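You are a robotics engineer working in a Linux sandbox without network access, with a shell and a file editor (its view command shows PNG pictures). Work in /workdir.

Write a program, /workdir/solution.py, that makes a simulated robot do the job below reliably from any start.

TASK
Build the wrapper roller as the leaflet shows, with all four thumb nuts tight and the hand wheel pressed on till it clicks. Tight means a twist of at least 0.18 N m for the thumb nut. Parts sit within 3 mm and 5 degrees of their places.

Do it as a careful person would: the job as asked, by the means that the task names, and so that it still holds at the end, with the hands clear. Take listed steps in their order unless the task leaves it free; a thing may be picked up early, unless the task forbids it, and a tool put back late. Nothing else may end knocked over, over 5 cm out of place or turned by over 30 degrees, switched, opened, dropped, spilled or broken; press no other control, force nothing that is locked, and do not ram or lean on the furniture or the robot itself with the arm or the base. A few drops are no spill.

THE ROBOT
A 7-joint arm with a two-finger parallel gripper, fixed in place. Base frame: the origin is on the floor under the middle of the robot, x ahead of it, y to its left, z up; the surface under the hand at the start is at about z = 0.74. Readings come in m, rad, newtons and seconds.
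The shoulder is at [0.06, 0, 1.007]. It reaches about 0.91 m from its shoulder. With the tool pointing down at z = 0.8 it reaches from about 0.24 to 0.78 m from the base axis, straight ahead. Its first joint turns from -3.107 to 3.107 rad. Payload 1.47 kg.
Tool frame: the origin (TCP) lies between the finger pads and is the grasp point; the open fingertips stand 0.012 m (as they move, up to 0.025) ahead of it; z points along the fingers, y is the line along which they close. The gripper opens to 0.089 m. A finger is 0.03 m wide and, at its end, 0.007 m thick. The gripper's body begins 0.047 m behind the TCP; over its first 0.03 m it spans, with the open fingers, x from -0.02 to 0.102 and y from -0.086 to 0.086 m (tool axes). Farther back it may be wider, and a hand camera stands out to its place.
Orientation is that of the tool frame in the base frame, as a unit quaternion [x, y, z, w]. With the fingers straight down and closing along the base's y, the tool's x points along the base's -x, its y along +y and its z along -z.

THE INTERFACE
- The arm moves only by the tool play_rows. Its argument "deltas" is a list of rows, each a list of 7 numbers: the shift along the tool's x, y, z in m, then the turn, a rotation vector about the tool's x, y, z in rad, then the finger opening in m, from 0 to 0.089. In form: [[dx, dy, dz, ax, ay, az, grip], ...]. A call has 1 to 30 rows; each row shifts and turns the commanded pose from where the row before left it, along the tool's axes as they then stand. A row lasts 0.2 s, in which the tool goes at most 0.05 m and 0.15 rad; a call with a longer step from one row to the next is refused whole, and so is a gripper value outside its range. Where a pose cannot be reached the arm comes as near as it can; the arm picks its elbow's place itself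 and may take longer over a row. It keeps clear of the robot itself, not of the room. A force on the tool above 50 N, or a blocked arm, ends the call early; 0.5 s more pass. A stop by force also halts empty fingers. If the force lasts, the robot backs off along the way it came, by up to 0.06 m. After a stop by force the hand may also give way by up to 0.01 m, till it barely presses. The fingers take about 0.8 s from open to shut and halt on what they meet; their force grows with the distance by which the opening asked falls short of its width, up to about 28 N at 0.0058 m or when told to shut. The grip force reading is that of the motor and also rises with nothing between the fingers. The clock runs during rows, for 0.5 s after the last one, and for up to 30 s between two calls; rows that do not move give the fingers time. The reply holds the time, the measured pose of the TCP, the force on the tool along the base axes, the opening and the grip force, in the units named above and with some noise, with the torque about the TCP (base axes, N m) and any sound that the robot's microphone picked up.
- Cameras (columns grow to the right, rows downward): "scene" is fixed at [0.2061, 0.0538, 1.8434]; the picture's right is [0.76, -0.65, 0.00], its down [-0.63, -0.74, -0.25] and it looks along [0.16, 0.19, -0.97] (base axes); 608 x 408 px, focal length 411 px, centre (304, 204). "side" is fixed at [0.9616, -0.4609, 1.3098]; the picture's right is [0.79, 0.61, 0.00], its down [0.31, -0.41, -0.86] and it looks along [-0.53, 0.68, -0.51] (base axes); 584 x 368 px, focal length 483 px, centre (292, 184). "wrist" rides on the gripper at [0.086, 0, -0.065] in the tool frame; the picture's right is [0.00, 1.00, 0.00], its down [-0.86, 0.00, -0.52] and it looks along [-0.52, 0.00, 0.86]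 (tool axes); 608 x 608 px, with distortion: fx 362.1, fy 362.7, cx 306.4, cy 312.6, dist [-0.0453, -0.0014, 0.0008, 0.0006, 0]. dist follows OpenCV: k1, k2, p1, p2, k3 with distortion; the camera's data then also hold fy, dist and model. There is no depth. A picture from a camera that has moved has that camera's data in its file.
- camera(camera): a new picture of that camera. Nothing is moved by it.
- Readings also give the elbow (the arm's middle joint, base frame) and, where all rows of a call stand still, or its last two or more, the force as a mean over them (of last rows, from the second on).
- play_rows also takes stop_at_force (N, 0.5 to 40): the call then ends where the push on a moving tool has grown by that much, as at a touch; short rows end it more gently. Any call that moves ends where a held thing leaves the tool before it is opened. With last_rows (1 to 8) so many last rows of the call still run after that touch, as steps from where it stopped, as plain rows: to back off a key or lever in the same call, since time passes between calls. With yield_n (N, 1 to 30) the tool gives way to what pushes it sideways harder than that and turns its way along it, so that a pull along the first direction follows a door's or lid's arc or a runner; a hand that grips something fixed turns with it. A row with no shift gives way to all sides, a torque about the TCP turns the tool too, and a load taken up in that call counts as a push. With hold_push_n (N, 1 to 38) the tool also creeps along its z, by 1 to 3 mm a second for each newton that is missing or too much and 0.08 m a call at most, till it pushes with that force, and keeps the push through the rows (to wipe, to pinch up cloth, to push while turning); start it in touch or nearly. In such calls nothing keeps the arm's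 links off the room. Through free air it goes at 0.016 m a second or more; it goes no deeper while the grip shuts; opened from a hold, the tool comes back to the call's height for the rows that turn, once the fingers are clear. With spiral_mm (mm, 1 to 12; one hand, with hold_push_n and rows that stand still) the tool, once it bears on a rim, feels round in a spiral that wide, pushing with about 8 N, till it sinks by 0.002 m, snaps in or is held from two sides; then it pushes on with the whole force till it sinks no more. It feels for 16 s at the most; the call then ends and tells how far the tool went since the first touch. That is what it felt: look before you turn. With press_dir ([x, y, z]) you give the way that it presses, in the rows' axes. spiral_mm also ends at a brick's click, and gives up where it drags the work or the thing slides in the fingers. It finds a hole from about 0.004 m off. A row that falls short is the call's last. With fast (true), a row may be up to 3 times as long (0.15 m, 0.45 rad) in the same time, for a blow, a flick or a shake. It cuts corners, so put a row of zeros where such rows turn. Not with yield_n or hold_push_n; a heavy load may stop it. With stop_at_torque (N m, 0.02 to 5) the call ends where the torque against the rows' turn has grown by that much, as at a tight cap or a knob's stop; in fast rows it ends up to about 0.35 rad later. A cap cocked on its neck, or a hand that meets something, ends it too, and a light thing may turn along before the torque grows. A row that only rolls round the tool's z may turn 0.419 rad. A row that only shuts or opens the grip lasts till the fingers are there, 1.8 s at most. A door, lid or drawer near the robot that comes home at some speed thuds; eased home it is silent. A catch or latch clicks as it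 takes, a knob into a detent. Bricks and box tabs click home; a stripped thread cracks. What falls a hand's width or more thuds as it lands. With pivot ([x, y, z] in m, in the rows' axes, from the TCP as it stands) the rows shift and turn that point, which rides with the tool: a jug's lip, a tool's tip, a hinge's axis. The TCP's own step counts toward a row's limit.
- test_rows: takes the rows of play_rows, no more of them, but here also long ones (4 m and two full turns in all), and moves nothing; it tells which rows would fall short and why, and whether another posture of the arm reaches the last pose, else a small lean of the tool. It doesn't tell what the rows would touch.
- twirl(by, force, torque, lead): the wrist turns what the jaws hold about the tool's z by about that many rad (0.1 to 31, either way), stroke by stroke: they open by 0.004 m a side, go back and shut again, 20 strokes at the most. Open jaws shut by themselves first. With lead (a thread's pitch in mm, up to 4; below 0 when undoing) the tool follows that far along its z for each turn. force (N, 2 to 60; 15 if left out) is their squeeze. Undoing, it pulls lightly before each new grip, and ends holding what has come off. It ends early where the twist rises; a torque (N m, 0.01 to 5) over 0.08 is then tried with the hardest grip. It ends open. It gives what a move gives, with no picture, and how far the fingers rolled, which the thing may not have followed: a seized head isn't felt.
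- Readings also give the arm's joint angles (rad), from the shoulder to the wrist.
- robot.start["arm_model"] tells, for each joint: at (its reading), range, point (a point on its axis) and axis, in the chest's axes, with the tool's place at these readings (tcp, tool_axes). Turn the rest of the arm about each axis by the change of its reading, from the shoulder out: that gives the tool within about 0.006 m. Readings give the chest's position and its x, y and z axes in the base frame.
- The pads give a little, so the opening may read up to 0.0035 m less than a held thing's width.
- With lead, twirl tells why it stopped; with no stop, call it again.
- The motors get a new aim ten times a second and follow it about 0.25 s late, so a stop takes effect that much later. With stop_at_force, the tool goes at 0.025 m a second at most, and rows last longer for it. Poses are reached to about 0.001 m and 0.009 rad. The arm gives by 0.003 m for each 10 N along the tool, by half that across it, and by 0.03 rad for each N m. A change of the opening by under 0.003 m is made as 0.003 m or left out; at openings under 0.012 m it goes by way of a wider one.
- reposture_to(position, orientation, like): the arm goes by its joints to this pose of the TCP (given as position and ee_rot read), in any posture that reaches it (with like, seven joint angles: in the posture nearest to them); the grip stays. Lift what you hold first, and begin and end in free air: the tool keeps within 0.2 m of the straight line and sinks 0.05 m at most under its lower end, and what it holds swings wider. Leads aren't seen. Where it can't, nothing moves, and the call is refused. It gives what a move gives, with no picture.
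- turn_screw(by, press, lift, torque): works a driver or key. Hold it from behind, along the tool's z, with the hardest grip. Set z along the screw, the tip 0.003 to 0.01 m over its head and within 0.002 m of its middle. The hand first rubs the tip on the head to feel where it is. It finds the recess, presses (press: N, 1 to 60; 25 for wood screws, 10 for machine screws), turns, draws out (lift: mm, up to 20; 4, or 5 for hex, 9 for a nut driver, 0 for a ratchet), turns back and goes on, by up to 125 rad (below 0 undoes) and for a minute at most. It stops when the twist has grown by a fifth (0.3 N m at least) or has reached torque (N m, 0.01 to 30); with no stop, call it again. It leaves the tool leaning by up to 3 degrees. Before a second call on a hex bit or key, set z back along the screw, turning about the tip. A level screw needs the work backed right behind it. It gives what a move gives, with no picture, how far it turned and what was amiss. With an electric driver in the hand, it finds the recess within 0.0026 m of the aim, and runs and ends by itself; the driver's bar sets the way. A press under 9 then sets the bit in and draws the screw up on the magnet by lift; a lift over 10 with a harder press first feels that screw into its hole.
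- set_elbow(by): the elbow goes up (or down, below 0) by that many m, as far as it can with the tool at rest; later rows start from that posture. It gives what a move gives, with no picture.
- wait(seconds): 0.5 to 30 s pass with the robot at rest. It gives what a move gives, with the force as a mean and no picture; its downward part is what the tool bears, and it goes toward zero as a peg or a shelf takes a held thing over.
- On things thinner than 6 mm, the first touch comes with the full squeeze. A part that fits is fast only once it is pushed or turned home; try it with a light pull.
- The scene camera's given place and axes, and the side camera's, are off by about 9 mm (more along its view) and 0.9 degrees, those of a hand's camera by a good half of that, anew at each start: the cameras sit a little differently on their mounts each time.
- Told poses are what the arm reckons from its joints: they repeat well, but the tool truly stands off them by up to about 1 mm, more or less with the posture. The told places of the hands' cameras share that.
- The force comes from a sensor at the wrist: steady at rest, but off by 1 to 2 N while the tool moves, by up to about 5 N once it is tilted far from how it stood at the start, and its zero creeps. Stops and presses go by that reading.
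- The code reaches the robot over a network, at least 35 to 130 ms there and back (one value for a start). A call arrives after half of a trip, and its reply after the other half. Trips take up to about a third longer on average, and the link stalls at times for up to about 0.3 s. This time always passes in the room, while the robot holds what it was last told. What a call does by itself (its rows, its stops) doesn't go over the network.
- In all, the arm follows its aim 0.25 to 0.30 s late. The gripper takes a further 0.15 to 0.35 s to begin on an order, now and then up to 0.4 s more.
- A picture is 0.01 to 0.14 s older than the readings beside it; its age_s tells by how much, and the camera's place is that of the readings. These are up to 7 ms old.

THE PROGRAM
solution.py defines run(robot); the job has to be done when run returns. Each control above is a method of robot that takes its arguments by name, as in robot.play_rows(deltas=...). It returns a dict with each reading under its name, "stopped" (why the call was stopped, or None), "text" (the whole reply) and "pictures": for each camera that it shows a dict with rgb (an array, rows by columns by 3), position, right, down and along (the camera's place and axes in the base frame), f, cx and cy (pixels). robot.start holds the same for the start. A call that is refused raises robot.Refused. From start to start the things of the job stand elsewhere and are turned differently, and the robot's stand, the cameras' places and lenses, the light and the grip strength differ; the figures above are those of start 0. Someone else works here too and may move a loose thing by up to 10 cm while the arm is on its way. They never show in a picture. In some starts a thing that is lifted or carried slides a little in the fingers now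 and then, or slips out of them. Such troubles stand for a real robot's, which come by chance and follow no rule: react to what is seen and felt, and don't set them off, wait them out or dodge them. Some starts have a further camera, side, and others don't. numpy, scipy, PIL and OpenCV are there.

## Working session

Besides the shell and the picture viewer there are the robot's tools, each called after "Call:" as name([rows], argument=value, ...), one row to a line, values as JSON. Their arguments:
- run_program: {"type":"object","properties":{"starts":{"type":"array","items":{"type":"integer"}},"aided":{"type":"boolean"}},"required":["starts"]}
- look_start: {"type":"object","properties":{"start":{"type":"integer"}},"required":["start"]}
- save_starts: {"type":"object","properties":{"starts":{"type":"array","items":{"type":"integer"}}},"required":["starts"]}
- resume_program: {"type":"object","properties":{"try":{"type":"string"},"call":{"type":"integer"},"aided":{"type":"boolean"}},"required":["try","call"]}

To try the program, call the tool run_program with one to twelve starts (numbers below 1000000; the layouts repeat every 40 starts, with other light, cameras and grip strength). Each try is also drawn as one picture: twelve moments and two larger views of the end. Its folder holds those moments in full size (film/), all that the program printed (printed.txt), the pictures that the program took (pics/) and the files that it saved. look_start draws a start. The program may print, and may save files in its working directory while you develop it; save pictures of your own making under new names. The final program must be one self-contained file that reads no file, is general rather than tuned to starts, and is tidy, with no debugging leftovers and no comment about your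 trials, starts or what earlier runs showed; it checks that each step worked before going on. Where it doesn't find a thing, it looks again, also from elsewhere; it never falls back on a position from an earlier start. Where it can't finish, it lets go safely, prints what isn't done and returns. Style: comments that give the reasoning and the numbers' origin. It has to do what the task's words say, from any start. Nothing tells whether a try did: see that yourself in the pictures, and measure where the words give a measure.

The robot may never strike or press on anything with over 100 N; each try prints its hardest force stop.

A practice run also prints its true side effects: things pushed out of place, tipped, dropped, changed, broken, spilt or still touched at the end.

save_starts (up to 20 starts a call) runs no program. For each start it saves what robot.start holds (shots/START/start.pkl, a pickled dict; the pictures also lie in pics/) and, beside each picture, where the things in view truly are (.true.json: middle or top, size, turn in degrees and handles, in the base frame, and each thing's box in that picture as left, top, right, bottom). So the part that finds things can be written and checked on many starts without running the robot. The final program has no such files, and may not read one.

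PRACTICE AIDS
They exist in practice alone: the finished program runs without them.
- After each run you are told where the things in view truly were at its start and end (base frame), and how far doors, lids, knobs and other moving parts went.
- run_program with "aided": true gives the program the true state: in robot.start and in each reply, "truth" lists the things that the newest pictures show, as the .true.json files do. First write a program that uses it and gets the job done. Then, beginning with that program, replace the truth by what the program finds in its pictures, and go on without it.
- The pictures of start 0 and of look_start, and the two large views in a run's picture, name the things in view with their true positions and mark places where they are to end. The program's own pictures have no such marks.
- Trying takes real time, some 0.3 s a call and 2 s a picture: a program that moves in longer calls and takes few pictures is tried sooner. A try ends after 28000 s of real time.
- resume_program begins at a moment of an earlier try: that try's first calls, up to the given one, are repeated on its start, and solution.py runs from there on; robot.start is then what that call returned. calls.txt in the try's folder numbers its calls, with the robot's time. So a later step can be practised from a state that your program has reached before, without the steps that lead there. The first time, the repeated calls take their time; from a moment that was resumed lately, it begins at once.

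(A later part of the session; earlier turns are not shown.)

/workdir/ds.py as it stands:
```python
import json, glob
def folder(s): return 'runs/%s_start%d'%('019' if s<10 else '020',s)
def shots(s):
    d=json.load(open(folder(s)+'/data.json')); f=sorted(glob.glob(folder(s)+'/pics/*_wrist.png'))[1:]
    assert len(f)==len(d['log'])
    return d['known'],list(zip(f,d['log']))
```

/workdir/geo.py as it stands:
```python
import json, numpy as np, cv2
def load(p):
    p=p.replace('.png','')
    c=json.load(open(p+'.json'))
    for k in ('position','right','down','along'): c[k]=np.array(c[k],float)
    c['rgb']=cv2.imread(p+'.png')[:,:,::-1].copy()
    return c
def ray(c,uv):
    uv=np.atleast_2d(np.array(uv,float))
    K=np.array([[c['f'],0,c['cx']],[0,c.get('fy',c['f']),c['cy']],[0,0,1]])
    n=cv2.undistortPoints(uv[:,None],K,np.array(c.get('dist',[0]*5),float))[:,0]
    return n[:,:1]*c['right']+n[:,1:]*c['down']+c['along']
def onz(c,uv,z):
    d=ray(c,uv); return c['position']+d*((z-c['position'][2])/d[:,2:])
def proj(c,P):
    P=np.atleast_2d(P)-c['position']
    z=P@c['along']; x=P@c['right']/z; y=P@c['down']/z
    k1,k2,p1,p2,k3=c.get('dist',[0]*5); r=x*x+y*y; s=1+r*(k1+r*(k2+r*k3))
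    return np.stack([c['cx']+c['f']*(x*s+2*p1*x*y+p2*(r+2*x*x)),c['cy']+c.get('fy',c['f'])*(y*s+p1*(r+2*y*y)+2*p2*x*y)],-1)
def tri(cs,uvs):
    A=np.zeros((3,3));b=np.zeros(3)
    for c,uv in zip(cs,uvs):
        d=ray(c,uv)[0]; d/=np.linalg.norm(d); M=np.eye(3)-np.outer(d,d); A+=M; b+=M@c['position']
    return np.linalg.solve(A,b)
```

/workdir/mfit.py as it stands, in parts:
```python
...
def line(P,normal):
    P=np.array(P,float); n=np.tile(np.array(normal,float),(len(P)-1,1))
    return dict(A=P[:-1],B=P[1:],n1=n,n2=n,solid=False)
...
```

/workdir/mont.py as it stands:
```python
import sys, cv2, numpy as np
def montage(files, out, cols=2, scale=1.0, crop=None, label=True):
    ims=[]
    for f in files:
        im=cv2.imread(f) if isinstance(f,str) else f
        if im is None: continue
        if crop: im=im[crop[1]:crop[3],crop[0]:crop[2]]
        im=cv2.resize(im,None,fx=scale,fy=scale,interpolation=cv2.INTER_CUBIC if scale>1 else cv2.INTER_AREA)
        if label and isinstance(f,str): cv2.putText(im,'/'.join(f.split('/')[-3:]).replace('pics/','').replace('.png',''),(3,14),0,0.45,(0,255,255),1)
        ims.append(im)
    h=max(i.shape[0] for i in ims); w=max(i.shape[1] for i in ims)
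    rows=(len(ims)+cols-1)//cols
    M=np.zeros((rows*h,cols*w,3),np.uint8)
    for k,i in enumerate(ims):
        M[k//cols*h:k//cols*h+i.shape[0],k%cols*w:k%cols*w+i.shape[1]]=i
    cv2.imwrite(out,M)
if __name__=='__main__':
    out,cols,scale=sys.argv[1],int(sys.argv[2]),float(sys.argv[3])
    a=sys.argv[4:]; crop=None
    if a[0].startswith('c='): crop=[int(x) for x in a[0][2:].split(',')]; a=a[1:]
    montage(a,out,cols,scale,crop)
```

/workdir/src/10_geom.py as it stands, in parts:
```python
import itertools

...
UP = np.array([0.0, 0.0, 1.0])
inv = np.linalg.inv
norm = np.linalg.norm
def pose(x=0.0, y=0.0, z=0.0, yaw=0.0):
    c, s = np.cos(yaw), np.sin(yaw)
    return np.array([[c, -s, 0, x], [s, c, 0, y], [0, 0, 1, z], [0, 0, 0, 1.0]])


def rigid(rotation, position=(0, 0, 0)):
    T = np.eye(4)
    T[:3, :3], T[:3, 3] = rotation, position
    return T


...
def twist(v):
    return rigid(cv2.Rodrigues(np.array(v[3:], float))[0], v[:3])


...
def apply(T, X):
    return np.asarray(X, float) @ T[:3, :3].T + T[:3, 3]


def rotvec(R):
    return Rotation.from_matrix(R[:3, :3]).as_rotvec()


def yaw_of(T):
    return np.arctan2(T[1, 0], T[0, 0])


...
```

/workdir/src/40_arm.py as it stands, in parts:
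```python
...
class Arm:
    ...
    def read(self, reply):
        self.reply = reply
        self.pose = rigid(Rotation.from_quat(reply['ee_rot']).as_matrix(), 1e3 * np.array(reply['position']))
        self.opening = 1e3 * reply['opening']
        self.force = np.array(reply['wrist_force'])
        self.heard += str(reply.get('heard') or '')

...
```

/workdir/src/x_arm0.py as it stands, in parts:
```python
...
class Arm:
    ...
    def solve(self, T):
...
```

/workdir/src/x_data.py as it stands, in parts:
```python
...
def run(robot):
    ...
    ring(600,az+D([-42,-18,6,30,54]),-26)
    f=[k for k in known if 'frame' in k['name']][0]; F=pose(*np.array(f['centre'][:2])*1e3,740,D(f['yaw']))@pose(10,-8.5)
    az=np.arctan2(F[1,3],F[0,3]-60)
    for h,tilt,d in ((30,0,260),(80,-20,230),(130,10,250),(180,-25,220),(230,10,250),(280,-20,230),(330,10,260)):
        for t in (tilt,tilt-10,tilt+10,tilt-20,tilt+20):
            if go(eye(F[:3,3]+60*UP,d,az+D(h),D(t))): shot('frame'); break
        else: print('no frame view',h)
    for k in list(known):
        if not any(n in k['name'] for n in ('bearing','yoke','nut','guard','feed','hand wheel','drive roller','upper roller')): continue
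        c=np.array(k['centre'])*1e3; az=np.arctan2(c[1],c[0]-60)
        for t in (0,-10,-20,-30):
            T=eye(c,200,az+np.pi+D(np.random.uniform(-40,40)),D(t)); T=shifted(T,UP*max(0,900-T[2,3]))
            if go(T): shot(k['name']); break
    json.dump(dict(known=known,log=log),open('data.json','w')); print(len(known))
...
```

View /workdir/v/a.png

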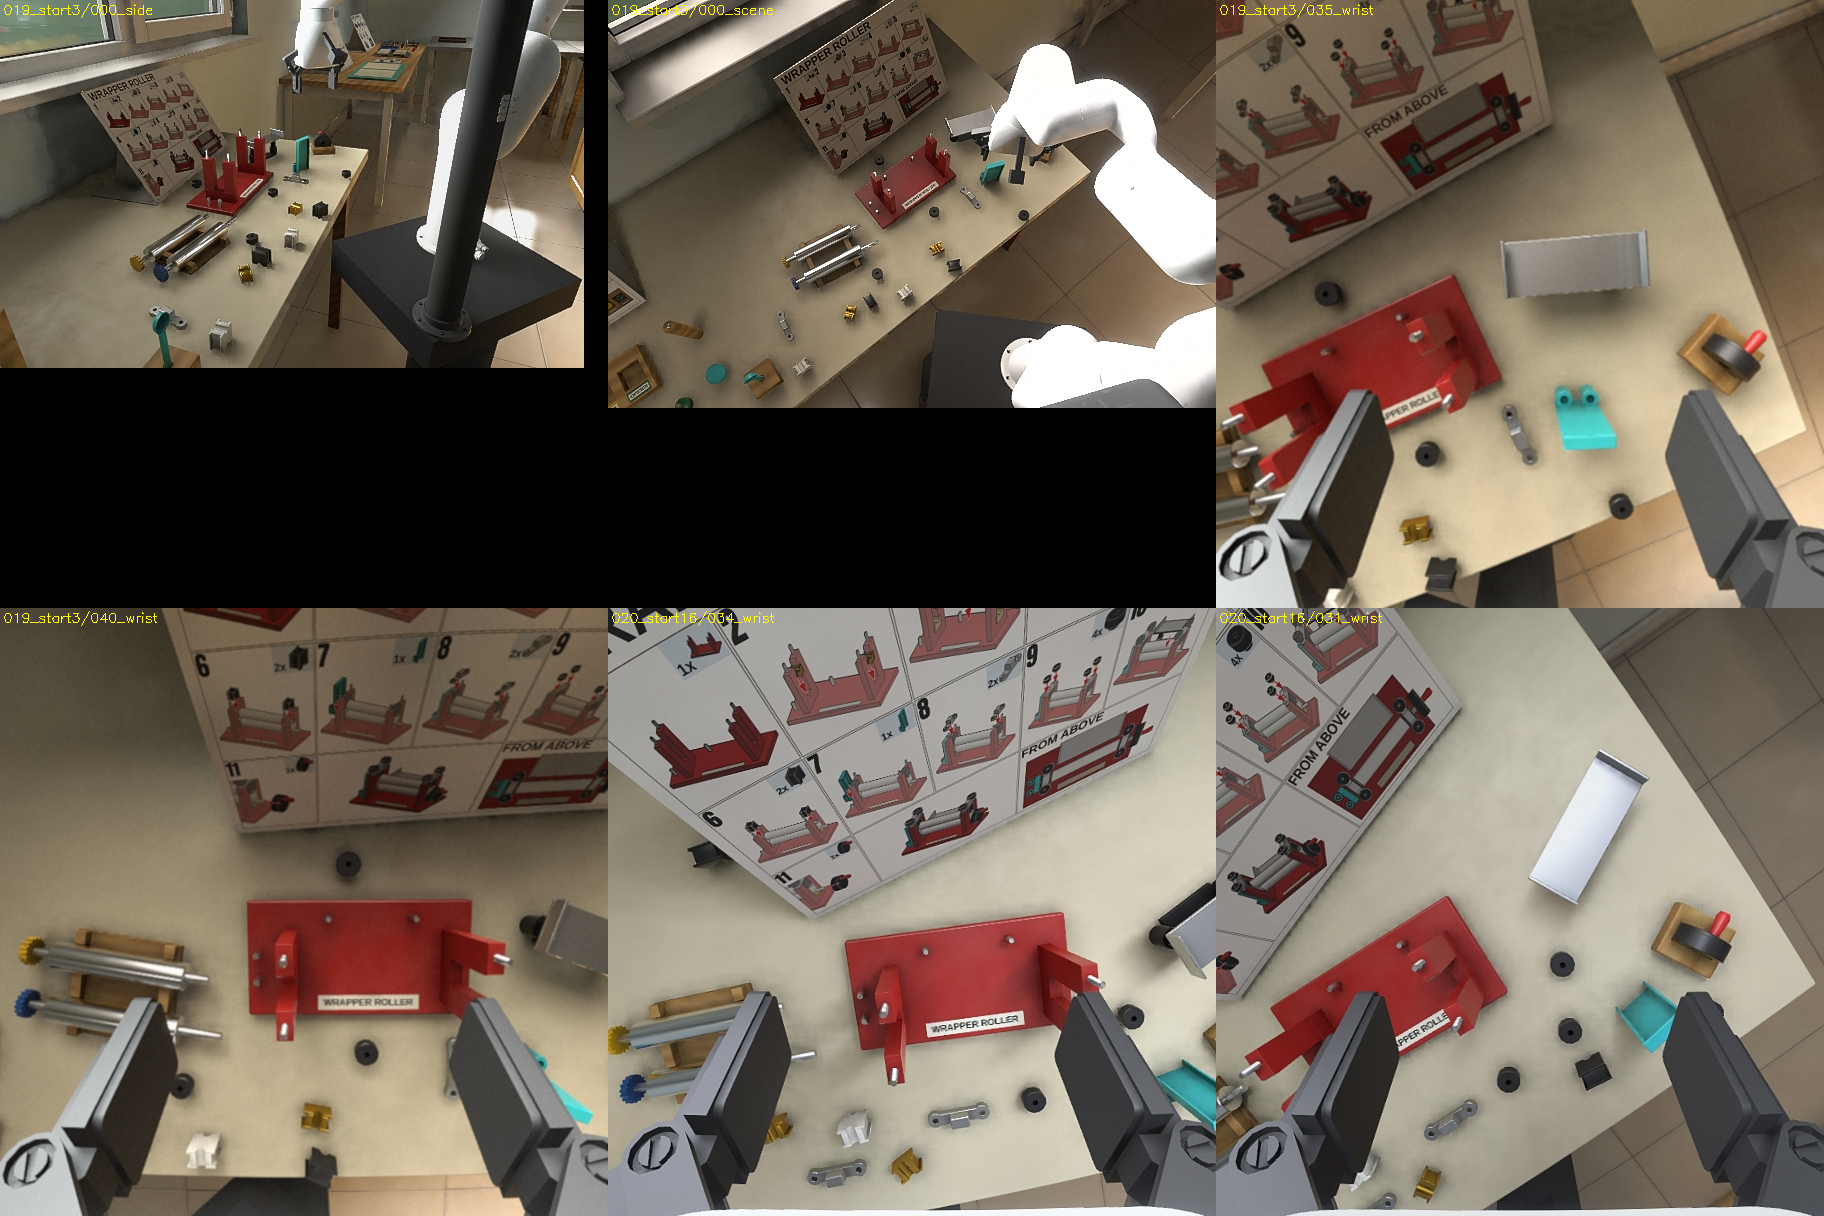

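```bash
cd /workdir && cat > src/20_shapes.py <<'EOF'


# --------------------------------------------------------------------------
# Shapes: bundles of convex prisms, with points along their edges and skin
# --------------------------------------------------------------------------

AXES = {'z': [0, 1, 2], 'x': [2, 0, 1]}


def steps(low, high, step):
    return np.linspace(low, high, int(np.ceil((high - low) / step)) + 1)


def circle(u, v, radius, corners=20):
    angles = np.arange(corners) * 2 * np.pi / corners
    return np.c_[u + radius * np.cos(angles), v + radius * np.sin(angles)]


class Prism:
    """A convex, anticlockwise polygon in (x, y), drawn out along z; or one in
    (y, z), drawn out along x. Each edge is two ends and its faces' normals."""

    def __init__(self, polygon, low, high, axis='z'):
        def lifted(flat, level):
            return np.c_[flat, np.full(len(flat), level)][:, AXES[axis]]

        polygon = np.array(polygon, float)
        foot, top, up = lifted(polygon, low), lifted(polygon, high), UP[AXES[axis]]
        sides = np.cross(np.roll(foot, -1, 0) - foot, up)
        sides /= norm(sides, axis=1)[:, None]
        ups = np.tile(up, (len(foot), 1))
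        self.corners = np.vstack([foot, top])
        self.normals = np.vstack([sides, up, -up])
        self.offsets = np.r_[(sides * foot).sum(1), high, -low]
        self.edges = np.vstack([np.stack([foot, np.roll(foot, -1, 0), sides, -ups], 1),
                                np.stack([top, np.roll(top, -1, 0), sides, ups], 1),
                                np.stack([foot, top, sides, np.roll(sides, 1, 0)], 1)])

    def depth(self, X):
        """How far inside the points lie."""
        return (self.offsets - X @ self.normals.T).min(1)

    def skin(self, step):
        """Points on the surface: a grid, its outer layer pulled onto the faces."""
        spans = [steps(a, b, step) for a, b in zip(self.corners.min(0), self.corners.max(0))]
        X = np.stack(np.meshgrid(*spans), -1).reshape(-1, 3)
        X = X[abs(self.depth(X)) < 0.6 * step]
        face = (self.offsets - X @ self.normals.T).argmin(1)
        X = X + self.normals[face] * self.depth(X)[:, None]
        return X[self.depth(X) > -0.2]


def box(x0, x1, y0, y1, z0, z1):
    (x0, x1), (y0, y1) = sorted([x0, x1]), sorted([y0, y1])
    return Prism([(x0, y0), (x1, y0), (x1, y1), (x0, y1)], z0, z1)


def rod(u, v, radius, low, high, axis='z', corners=20):
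    return Prism(circle(u, v, radius, corners), low, high, axis)


def mark(points, normal=UP):
    """A line on a face, such as the rim of a hole or a printed line."""
    points = np.array(points, float)
    normals = np.tile(normal, (len(points) - 1, 1))
    return np.stack([points[:-1], points[1:], normals, normals], 1)


def hole(u, v, radius, level, axis='z', side=1):
    rim = np.c_[circle(u, v, radius, 12), np.full(12, level)][:, AXES[axis]]
    return mark([*rim, rim[0]], side * UP[AXES[axis]])


class Shape:
    def __init__(self, prisms, marks=(), step=1.5):
        self.prisms = prisms
        self.corners = np.vstack([p.corners for p in prisms])
        self.middle = (self.corners.min(0) + self.corners.max(0)) / 2
        self.radius = norm(self.corners - self.middle, axis=1).max()
        a, b, n1, n2 = np.vstack([p.edges for p in prisms] + list(marks)).transpose(1, 0, 2)
        lengths = norm(b - a, axis=1)
        counts = np.maximum(1, np.round(lengths / step)).astype(int)
        i = np.repeat(np.arange(len(a)), counts)
        shares = np.concatenate([(np.arange(n) + 0.5) / n for n in counts])
        X, n1, n2 = a[i] + (b - a)[i] * shares[:, None], n1[i], n2[i]
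        # A bend under 40 degrees belongs to a round face and shows only as its outline.
        bend = (n1 * n2).sum(1)
        sharp = (bend < 0.75) | (bend > 0.999)
        # Where two prisms join flush, no edge shows.
        left, right, ahead = (self.holds(X + 0.3 * d) for d in (n1 - n2, n2 - n1, n1 + n2))
        real = ~((left ^ right) & ~ahead & (bend < 0.75))
        self.points, self.n1, self.n2, self.sharp = X[real], n1[real], n2[real], sharp[real]
        self.spans = ((b - a) / counts[:, None])[i][real]
        self.skin = np.vstack([p.skin(2 * step) for p in prisms])

    def holds(self, X):
        return np.any([p.depth(X) > 0 for p in self.prisms], 0)

    def hides(self, X, eye):
        """Which points are hidden from the eye by this shape."""
        rays = (eye - X) / norm(eye - X, axis=1)[:, None]
        near = norm(np.cross(self.middle - X, rays), axis=1) < self.radius
        hidden = np.zeros(len(X), bool)
        if near.any():
            X, rays = X[near], rays[near]
            for p in self.prisms:
                slope = rays @ p.normals.T
                slope[abs(slope) < 1e-9] = 1e-9
                meet = (p.offsets - 0.15 - X @ p.normals.T) / slope
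                enters, leaves = np.where(slope < 0, meet, 0).max(1), np.where(slope > 0, meet, 1e9).min(1)
                hidden[near] |= (enters.clip(0) < leaves) & (enters < norm(eye - X, axis=1))
        return hidden

    def outline(self, eye):
        """The edge points that an eye sees, as indices."""
        one, other = (((eye - self.points) * n).sum(1) > 0 for n in (self.n1, self.n2))
        i = np.flatnonzero(np.where(self.sharp, one | other, one ^ other))
        return i[~self.hides(self.points[i], eye)]


# --------------------------------------------------------------------------
# The hand, in tool axes
# --------------------------------------------------------------------------

WIDEST = 89.0


def tip_length(opening):
    """The fingers swing on 55 mm links, so their tips run ahead as they shut:
    12 mm beyond the TCP when open, 25 mm when shut."""
    return np.sqrt(55 ** 2 - (35.5 - (WIDEST - opening) / 2) ** 2) - 30.0


def hand_boxes(opening):
    """Rows of x0, x1, y0, y1, z0, z1: pads, fingers, links, then the body."""
    y, z = opening / 2, tip_length(opening)
    finger = [(-15, 15, y, y + 7.5, z - 14, z), (-16, 16, y, y + 12, z - 38, z - 14),
              (-16, 16, y + 3, y + 23, z - 52, z - 38), (-19, 19, y + 3, y + 41, -110, z - 52)]
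    mirrored = [(x0, x1, -y1, -y0, z0, z1) for x0, x1, y0, y1, z0, z1 in finger]
    return np.array(finger + mirrored + [
        (-20, 27, -38, 38, -60, -47), (-23, 30, -45, 45, -110, -60),    # palm
        (27, 70, -16, 16, -110, -62), (70, 102, -16, 16, -100, -50),    # bracket, camera
        (-62, 45, -45, 45, -160, -85), (-55, 55, -55, 55, -300, -160)])  # motor box, wrist


@functools.lru_cache
def finger_shape(opening):
    """What of the hand stands in the camera's view, with a little to spare."""
    boxes = hand_boxes(opening)[:8] + [-1, 1, 0, 0, 0, 1]
    return Shape([box(*b) for b in boxes], step=50)
EOF
sed -i 's/^import itertools/import functools\nimport itertools/' src/10_geom.py
cat > src/25_kinds.py <<'EOF'


# --------------------------------------------------------------------------
# The parts. Sizes were measured in pictures and by the fingers' opening.
# The first prism of each shape has the colour that the part is known by.
# --------------------------------------------------------------------------

TABLE = 740.0
BOTH = (-1, 1)


def frame_shape():
    """Origin on the table between the towers, x to the hand wheel's end."""
    prisms = [box(-131.1, 111.1, -54.1, 71.3, 0, 14)]
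    for x in (-85, 85):
        prisms.append(box(x - 7, x + 7, -12.5, 12.5, 14, 40))
        for s in BOTH:
            prisms += [box(x - 7, x + 7, 12.5 * s, 40 * s, 14, 118), rod(x, 28 * s, 3, 118, 138, corners=12)]
    for s in BOTH:
        prisms += [rod(45 * s, 52.6, 3, 14, 34, corners=12), rod(-120, 14 * s, 3, 14, 34, corners=12)]
    return Shape(prisms, step=2.5)


def bearing_shape(height, grooved):
    prisms = [box(-7.45, 7.45, -11.9, 11.9, 0, height)]
    prisms += [box(7.45 * s, 10.3 * s, -15.8, 15.8, 0, height) for s in BOTH]
    groove = [mark([(-10.3, 5.3 * s, height), (10.3, 5.3 * s, height)]) for s in BOTH]
    return Shape(prisms, groove if grooved else [], 1.0)


def roller_shape(shaft_end):
    """Origin on the axis, in the middle of the barrel."""
    return Shape([rod(0, 0, 14.5, -105, -97, 'x', 24), rod(0, 0, 14, -73, 73, 'x', 32),
                  rod(0, 0, 4.2, -97, shaft_end, 'x')], step=2.0)


def guard_shape():
    """Origin between the sleeves; the hollow side faces x."""
    sleeves = [rod(0, 14 * s, 8.9, 0, 24) for s in BOTH]
    return Shape([box(9.3, 20.3, -22.8, 22.8, 0, 99)] + sleeves, [hole(0, 14 * s, 4.3, 24) for s in BOTH])


def yoke_shape():
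    prisms = [box(-5.7, 5.7, -11, 11, 8, 20), box(-6.8, 6.8, -28, 28, 0, 8)]
    prisms += [rod(0, 28 * s, 8.9, 0, 8) for s in BOTH]
    return Shape(prisms, [hole(0, 28 * s, 3.5, 8) for s in BOTH], 1.0)


def nut_shape():
    return Shape([rod(0, 0, 13.3, 5.6, 18, corners=24), rod(0, 0, 6.9, 0, 5.6)], [hole(0, 0, 3.1, 18)], 1.0)


def feed_table_shape():
    prisms = [box(-66, 66, -25.7, 25.7, 55, 58), box(-35.5, 35.5, -15.4, 15.4, 0, 4.6)]
    for s in BOTH:
        prisms += [box(63.3 * s, 66 * s, -25.7, 25.7, 58, 74),
                   rod(45 * s, 0, 11.8, 0, 24), rod(45 * s, 0, 7.9, 24, 55)]
    return Shape(prisms, step=2.0)


def wheel_shape():
    """Origin in the middle of the disc; the handle points along x."""
    return Shape([rod(0, 0, 28, -9.5, 9.5, 'x', 32), rod(0, 17, 5.7, 9.5, 37, 'x')], [hole(0, 0, 6.9, -9.5, 'x', -1)])


class Kind:
    """`stance` is the shape's pose over the table as it is laid out, and
    `period` the turn about the vertical after which it looks the same."""

    def __init__(self, name, count, colour, shape, period=2 * np.pi, stance=pose()):
        self.name, self.count, self.colour, self.shape = name, count, colour, shape
        self.period, self.stance = period, stance


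FRAME = Kind('frame', 1, 'red', frame_shape())
BRASS = Kind('brass bearing', 2, 'yellow', bearing_shape(18, True), np.pi)
WHITE = Kind('white bearing', 2, 'white', bearing_shape(31, True), np.pi)
BLACK = Kind('black bearing', 2, 'black', bearing_shape(28, False), np.pi)
DRIVE = Kind('drive roller', 1, 'blue', roller_shape(120), stance=pose(z=21))
UPPER = Kind('upper roller', 1, 'yellow', roller_shape(98), stance=pose(z=21))
GUARD = Kind('gear guard', 1, 'teal', guard_shape())
YOKE = Kind('yoke', 2, 'grey', yoke_shape(), np.pi)
NUT = Kind('thumb nut', 4, 'black', nut_shape(), np.pi / 12)
FEED = Kind('feed table', 1, 'grey', feed_table_shape(), np.pi)
WHEEL = Kind('hand wheel', 1, 'black', wheel_shape(), stance=pose(z=32.3))
PARTS = [DRIVE, UPPER, FEED, GUARD, WHEEL, YOKE, BRASS, WHITE, BLACK, NUT]


class Thing:
    def __init__(self, kind, T):
        self.kind, self.shape, self.pose = kind, kind.shape, T
EOF
cat > src/30_vision.py <<'EOF'


# --------------------------------------------------------------------------
# Seeing: shapes are matched to the edges in the wrist camera's pictures
# --------------------------------------------------------------------------

# How far a fit may move a thing, as spreads along and about its axes.
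ON_TABLE = np.array([10, 10, 0.3, 1e-4, 1e-4, 0.3])
MOUNT_SPREAD = np.array([6, 6, 6, 0.012, 0.012, 0.012])
LOWEST_ROW = 545        # below it, the gripper's body can be in the picture


def sample(image, uv):
    uv = uv.astype(np.float32)
    return cv2.remap(image, uv[..., 0], uv[..., 1], cv2.INTER_LINEAR, borderMode=cv2.BORDER_REPLICATE)


def edge_field(image, faint):
    """Edge directions as unit vectors of twice their angle, so that it does
    not matter which side is brighter. They fade out below the `faint` slope."""
    gx, gy = (cv2.Sobel(image, -1, 1 - k, k, scale=1 / 8) for k in (0, 1))
    xx, yy, xy = (cv2.transform(a * b, np.ones((1, 3))) for a, b in ((gx, gx), (gy, gy), (gx, gy)))
    return np.stack([xx - yy, 2 * xy]) / (xx + yy + faint ** 2)


class View:
    """A picture, freed of distortion, with the tool's pose and opening."""

    def __init__(self, picture, tool, opening):
        self.K = np.array([[picture['f'], 0, picture['cx']],
                           [0, picture.get('fy', picture['f']), picture['cy']], [0, 0, 1]])
        rgb = np.array(picture['rgb'], np.float32)
        grid = cv2.initUndistortRectifyMap(self.K, np.array(picture.get('dist', [0.0] * 5)), None,
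                                           self.K, rgb.shape[1::-1], cv2.CV_32FC1)
        self.rgb = cv2.GaussianBlur(cv2.remap(rgb, *grid, cv2.INTER_CUBIC).clip(0, 255), (0, 0), 0.6)
        # The root lifts the faint edges of black parts.
        self.image = 16 * np.sqrt(self.rgb + 8)
        self.tool, self.fingers = tool, finger_shape(round(opening))

    def pixels(self, P):
        return (P / P[:, 2:].clip(1)) @ self.K[:2].T

    def nearest_edges(self, uv, normals, reach):
        """For each pixel, the way along its normal to the likeliest edge, and
        that edge's weight from 0 to 1."""
        along = np.arange(-reach - 1, reach + 1.1, 0.5)
        lines = uv[:, None] + normals[:, None] * along[:, None]
        aside = normals[:, None, ::-1] * [-1, 1]
        profile = sum(sample(self.image, lines + k * aside) for k in (-1, 0, 1)) / 3
        slope = norm(profile[:, 2:] - profile[:, :-2], axis=2)
        before, peak, after, along = slope[:, :-2], slope[:, 1:-1], slope[:, 2:], along[2:-2]
        merit = np.sqrt(peak) * np.exp(-0.5 * (along / (0.6 * reach)) ** 2)
        merit *= (peak > before) & (peak >= after) & (peak > 3)
        best = np.arange(len(uv)), merit.argmax(1)
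        fine = 0.25 * (before - after)[best] / (before - 2 * peak + after)[best].clip(None, -1e-6)
        return along[best[1]] + fine.clip(-0.5, 0.5), (merit[best] > 0) * (peak[best] / 18).clip(0, 1)


class Sight:
    """Knows the camera's place on the hand and the things that may hide others."""

    def __init__(self, mount):
        self.mount = self.told_mount = mount
        self.things = []

    def camera(self, view):
        return view.tool @ self.mount

    def shown(self, X, view, but=None):
        """Which points lie in the picture, behind no finger and no known thing."""
        camera = self.camera(view)
        P = apply(inv(camera), X)
        u, v = view.pixels(P).T
        shown = (P[:, 2] > 30) & (u > 4) & (u < view.rgb.shape[1] - 5) & (v > 4) & (v < LOWEST_ROW)
        others = [(t.shape, t.pose) for t in self.things if t is not but]
        for shape, T in [(view.fingers, view.tool)] + others:
            if shown.any():
                shown[shown] = ~shape.hides(apply(inv(T), X[shown]), apply(inv(T), camera[:3, 3]))
        return shown

    def edges(self, thing, view):
        """The thing's edge points in view: in its own and the camera's axes,
        with their normals in the picture and a weight by their length there."""
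        M = inv(self.camera(view)) @ thing.pose
        i = thing.shape.outline(inv(M)[:3, 3])
        i = i[self.shown(apply(thing.pose, thing.shape.points[i]), view, thing)]
        X = thing.shape.points[i]
        run = view.pixels(apply(M, X + thing.shape.spans[i])) - view.pixels(apply(M, X))
        length = norm(run, axis=1) + 1e-9
        return X, apply(M, X), run[:, ::-1] * [1, -1] / length[:, None], (length / 3).clip(0, 1)

    def fit(self, thing, views, spread=ON_TABLE, reaches=(4, 3, 2, 2), axes=None, calibrate=False):
        """Moves the thing onto the pictures' edges, which are looked for
        within `reaches` pixels in turn. `spread` holds along `axes` (level ones
        through the thing by default). To `calibrate` moves the camera too."""
        axes = pose(*thing.pose[:3, 3]) if axes is None else axes
        start = thing.pose
        stiffness = np.r_[spread, MOUNT_SPREAD * (1 if calibrate else 1e-6)] ** -2.0
        for reach in reaches:
            rows, gaps, weights = [], [], []
            for view in views:
                X, P, normals, weight = self.edges(thing, view)
                if len(X):
                    gap, strength = view.nearest_edges(view.pixels(P), normals, reach)
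                    # Pixels along the normal for each mm that the point moves before the camera.
                    g = normals * np.diag(view.K)[:2] / P[:, 2:]
                    g = np.c_[g, -(g * P[:, :2]).sum(1) / P[:, 2]]
                    h, Q = g @ (inv(self.camera(view)) @ axes)[:3, :3], apply(inv(axes) @ thing.pose, X)
                    rows.append(np.c_[h, np.cross(Q, h), -g, -np.cross(P, g)])
                    gaps.append(gap)
                    weights.append(weight * strength)
            if not rows:
                return
            J, gaps, weights = np.vstack(rows), np.concatenate(gaps), np.concatenate(weights)
            moved = [inv(axes) @ thing.pose @ inv(start) @ axes, inv(self.told_mount) @ self.mount]
            so_far = np.r_[moved[0][:3, 3], rotvec(moved[0]), np.r_[moved[1][:3, 3], rotvec(moved[1])] * calibrate]
            change = np.zeros(12)
            for scale in reach * np.array([0.6, 0.4, 0.3, 0.25, 0.2, 0.2]):
                # Errors along one edge are alike, so each point counts as a tenth of a measurement.
                w = 0.1 * weights / (1 + ((gaps - J @ change) / scale) ** 2)
                change = np.linalg.solve((J.T * w) @ J + np.diag(stiffness), (J.T * w) @ gaps - stiffness * so_far)
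            thing.pose = axes @ twist(change[:6]) @ inv(axes) @ thing.pose
            if calibrate:
                self.mount = self.mount @ twist(change[6:])

    def support(self, thing, views):
        """How well the pictures' edges run along the thing's: 1 at best, about
        0 where it is not. Little of it in view counts for little."""
        total, amount = 0.0, 8.0
        for view in views:
            _, P, normals, weight = self.edges(thing, view)
            if len(P):
                uv = view.pixels(P)[:, None]
                across, along = (norm(np.diff(sample(view.image, uv + d[:, None] * [[-1], [1]]), axis=1)[:, 0], axis=1)
                                 for d in (normals, normals[:, ::-1] * [-1, 1]))
                total += weight @ ((across ** 2 - along ** 2) / (across ** 2 + along ** 2 + 5 ** 2))
                amount += weight.sum()
        return total / amount

    def colour(self, thing, views):
        """The middling colour of the thing's first prism against that of the
        table round it, which takes out the light and the camera's cast."""
        skin = apply(thing.pose, thing.shape.prisms[0].skin(thing.shape.radius / 12))
        ring = np.c_[circle(*thing.pose[:2, 3], thing.shape.radius + 25, 40), np.full(40, TABLE)]
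        ratios = []
        for view in views:
            to_camera = inv(self.camera(view))
            own = skin[~thing.shape.hides(apply(inv(thing.pose), skin), (inv(to_camera @ thing.pose))[:3, 3])]
            seen = [X[self.shown(X, view, thing)] for X in (own, ring)]
            if min(map(len, seen)) > 5:
                own, table = (sample(view.rgb, view.pixels(apply(to_camera, X))[None])[0] for X in seen)
                ratios += list(own / np.median(table, axis=0).clip(1))
        return np.median(ratios, axis=0) if ratios else None

    def plan_field(self, views, corner, cells, cell, height):
        """The edges of all views, laid onto a level plane. Those that truly
        lie at its height fall on each other; all others thin out."""
        grid = np.array([[cell, 0, corner[0]], [0, cell, corner[1]], [0, 0, height], [0, 0, 1]])
        field, count = np.zeros((2, cells, cells), np.float32), np.full((cells, cells), 0.5, np.float32)
        for view, image, free in views:
            H = view.K @ inv(self.camera(view))[:3] @ grid
            flags = cv2.INTER_LINEAR | cv2.WARP_INVERSE_MAP
            seen = cv2.warpPerspective(free, H, (cells, cells), flags=flags)
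            x, y, w, h = cv2.boundingRect(seen)
            if min(w, h) > 3:
                plan = cv2.warpPerspective(image, H @ [[1, 0, x], [0, 1, y], [0, 0, 1]], (w, h), flags=flags)
                part = np.s_[..., y:y + h, x:x + w]
                field[part] += edge_field(plan, 3.0) * seen[part]
                count[part] += seen[part]
        return field / count

    def covered(self, view, shapes):
        """The picture's mask of the given shapes at their poses, and of the hand."""
        mask = np.zeros(view.rgb.shape[:2], np.uint8)
        mask[LOWEST_ROW:] = mask[:3] = mask[:, :3] = mask[:, -3:] = 1
        for shape, T in [(view.fingers, view.tool)] + shapes:
            for prism in shape.prisms:
                ends = apply(inv(self.camera(view)) @ T, prism.edges[:, :2].reshape(-1, 3)).reshape(-1, 2, 3)
                P = np.linspace(ends[:, 0], ends[:, 1], 8).reshape(-1, 3)
                if (P[:, 2] > 20).sum() > 2:
                    cv2.fillConvexPoly(mask, cv2.convexHull(view.pixels(P[P[:, 2] > 20]).astype(np.int32)), 1)
        return mask

    def candidates(self, shape, stance, views, centre, reach, count):
        """The poses on the table, within `reach` of `centre`, at which the
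        shape's outline from above matches best."""
        cell = float(np.clip(shape.radius / 25, 1.6, 5))
        i = shape.outline(apply(inv(stance), 1e5 * UP + [1, 2, 0]))
        X, spans = apply(stance, shape.points[i]), shape.spans[i] @ stance[:3, :3].T
        lengths = norm(spans[:, :2], axis=1)
        chosen = np.searchsorted(np.cumsum(lengths), np.linspace(0.005, 0.995, 70) * lengths.sum())
        X, spans = X[chosen], spans[chosen]
        levels = np.round(X[:, 2] / (2 * cell)) * 2 * cell
        arm = norm(X[:, :2], axis=1).max()
        inner, rim = int(2 * reach / cell), int(arm / cell) + 2
        corner = np.array(centre[:2]) - reach - rim * cell
        ready = []
        for view in views:
            blur = 0.4 * cell * view.K[0, 0] / (self.camera(view)[2, 3] - TABLE)
            free = 1 - cv2.dilate(self.covered(view, []), np.ones((7, 7)))
            ready.append((view, cv2.GaussianBlur(view.image, (0, 0), blur), free))
        fields = {z: self.plan_field(ready, corner, inner + 2 * rim, cell, TABLE + X[levels == z, 2].mean())
                  for z in set(levels)}
        best, best_yaw = np.full((inner, inner), -1e3, np.float32), np.zeros((inner, inner), np.float32)
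        for yaw in steps(0, 2 * np.pi, 1.5 * cell / arm)[:-1]:
            score = np.zeros_like(best)
            places = np.round(apply(pose(yaw=yaw), X)[:, :2] / cell).astype(int) + rim
            for (x, y), z, angle in zip(places, levels, 2 * (np.arctan2(spans[:, 1], spans[:, 0]) + yaw)):
                for field, share in zip(fields[z], (-np.cos(angle), -np.sin(angle))):
                    cv2.scaleAdd(field[y:y + inner, x:x + inner], share, score, score)
            best_yaw[score > best] = yaw
            best = np.maximum(best, score)
        ys, xs = np.nonzero(best == cv2.dilate(best, np.ones((9, 9))))
        top = np.argsort(-best[ys, xs])[:count]
        self.scores = best[ys, xs][top] / 70
        return [pose(*(corner + (np.array([x, y]) + rim) * cell), TABLE, best_yaw[y, x]) @ stance
                for x, y in zip(xs[top], ys[top])]
EOF
cat > dv.py <<'EOF'
"dev helpers on the recorded surveys"
import time, json, pickle, glob, sys
exec(''.join(open(f).read() for f in sorted(glob.glob('/workdir/src/[0-9]*.py'))))
from ds import *
from geo import load
from mont import montage
D=np.radians
def told(p): return rigid(Rotation.from_matrix(np.c_[p['right'],p['down'],p['along']]).as_matrix(),1e3*p['position'])
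def views(s):
    known,sh=shots(s); V=[]
    for f,l in sh:
        p=load(f); v=View(p,rigid(Rotation.from_quat(l['ee_rot']).as_matrix(),1e3*np.array(l['position'])),1e3*l['opening']); v.tag=l['tag']; v.told=told(p); v.name=f; V.append(v)
    return known,V
def truth(known,name):
    out=[]
    for k in known:
        if name.split()[-1] in k['name'] and name.split()[0] in k['name']:
            c=1e3*np.array(k['centre']); T=pose(c[0],c[1],740,D(k['yaw']))
            T=T@{'frame':pose(10,-8.5),'drive roller':pose(-7.5,0,21),'upper roller':pose(3.5,0,21),'gear guard':pose(-5.7)}.get(name,pose())
            out.append(T)
    return out
def overlay(S,v,things,size=None,pad=15,r=10):
    im=v.rgb[:,:,::-1].astype(np.uint8).copy(); uv=np.vstack([v.pixels(S.edges(t,v)[1]) for t in things]+[np.zeros((0,2))])
    if size and len(uv):
        lo=uv.min(0)-pad; hi=uv.max(0)+pad; c=(lo+hi)/2; sc=size/(hi-lo).max()
        A=np.array([[sc,0,size/2-sc*c[0]],[0,sc,size/2-sc*c[1]]]); im=cv2.warpAffine(im,A,(size,size),flags=cv2.INTER_CUBIC); uv=uv@A[:,:2].T+A[:,2]
    elif size: im=cv2.resize(im,(size,size))
    for p in uv: cv2.circle(im,(int(p[0]*16),int(p[1]*16)),r,(0,255,0),-1,cv2.LINE_AA,4)
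    return im
def fmt(T): return '(%.1f %.1f %.1f %.1f)'%(*T[:3,3],np.degrees(yaw_of(T)))
def v6(T): return np.round(np.r_[T[:3,3],np.degrees(rotvec(T))],2)
np.set_printoptions(suppress=True,linewidth=170)
EOF
cat > t.py <<'EOF'
from dv import *
for s in map(int,sys.argv[1:]):
    t0=time.time(); known,V=views(s); M=inv(V[0].tool)@V[0].told
    d=np.array([(v.told-v.tool@M)[:3,3] for v in V]); 
    S=Sight(M); F=truth(known,'frame')[0]; sv=V[:11]
    C=S.candidates(FRAME.shape,FRAME.stance,sv,F[:2,3]+[40,-30],250,3); t1=time.time()
    print(s,'cand',[(fmt(inv(F)@c),round(float(x),2)) for c,x in zip(C,S.scores)],'%.1fs'%(t1-t0))
    f=Thing(FRAME,C[0]); S.things=[f]
    S.fit(f,sv,ON_TABLE*[1,1,.01,1,1,1],(12,10,8,6,4,3,2),calibrate=True); print('   survey',fmt(inv(F)@f.pose),v6(inv(M)@S.mount),'%.2f'%S.support(f,sv))
    fv=[v for v in V if v.tag=='frame']
    S.fit(f,sv+fv,ON_TABLE*[1,1,.01,1,1,1],(10,8,6,4,3,2,2),calibrate=True); print('   all   ',fmt(inv(F)@f.pose),v6(inv(M)@S.mount),np.round([S.support(f,[v]) for v in fv],2),'%.1fs'%(time.time()-t1))
    pickle.dump((S.mount,f.pose),open('v/cal%d.pkl'%s,'wb'))
    if s==3: montage([overlay(S,v,[f]) for v in fv[:5]]+[overlay(S,V[8],[f])//2+S.covered(V[8],[])[...,None]*80],'v/a.png',3)
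EOF
python3 t.py 3 0 5 8
```

```text
3 cand [('(3.5 -3.5 0.0 0.4)', 0.41), ('(-14.1 14.1 0.0 178.9)', 0.35), ('(-265.2 -17.7 0.0 170.0)', 0.28)] 2.8s
   survey (-0.1 1.7 0.0 -0.0) [-2.71 -0.16 -3.3   0.12 -0.18  0.23] 0.75
   all    (-0.4 0.1 -0.0 0.0) [-2.5   1.08 -2.5   0.07 -0.22  0.2 ] [0.8  0.71 0.76 0.73 0.76 0.75 0.77] 3.0s
0 cand [('(-7.1 -7.1 0.0 0.4)', 0.42), ('(-31.8 10.6 0.0 -178.1)', 0.38), ('(-254.6 42.4 0.0 -11.5)', 0.26)] 2.5s
   survey (1.3 -0.3 -0.0 -0.2) [ 6.53 -4.82 -4.54  0.16  0.05  0.56] 0.80
   all    (-0.4 0.7 -0.0 -0.1) [ 4.51 -4.52 -4.88  0.24  0.09  0.38] [0.79 0.77 0.75 0.75 0.8  0.76 0.78] 3.5s
5 cand [('(0.1 -5.0 0.0 -1.2)', 0.43), ('(11.4 205.2 0.0 174.3)', 0.22), ('(204.2 48.6 0.0 99.9)', 0.2)] 1.5s
   survey (-0.3 1.4 0.0 0.4) [-2.09 -2.15 -3.29  0.11 -0.11 -0.53] 0.75
   all    (-0.5 -0.0 -0.0 0.3) [-2.02 -2.37 -2.42 -0.2  -0.05 -0.46] [0.78 0.72 0.75 0.75 0.8  0.77 0.72] 3.1s
8 cand [('(-24.0 6.9 0.0 179.8)', 0.41), ('(-123.0 13.7 0.0 176.8)', 0.21), ('(-66.5 212.8 0.0 170.9)', 0.2)] 2.6s
   survey (-22.2 16.9 -0.0 179.8) [-2.49 -8.48 -8.18 -0.32  0.14 -0.22] 0.32
   all    (-20.2 17.1 -0.0 179.6) [ 1.12 -8.12 -9.3  -0.19 -0.04 -0.08] [0.2  0.16 0.15 0.21 0.24 0.15 0.25] 3.0s
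```

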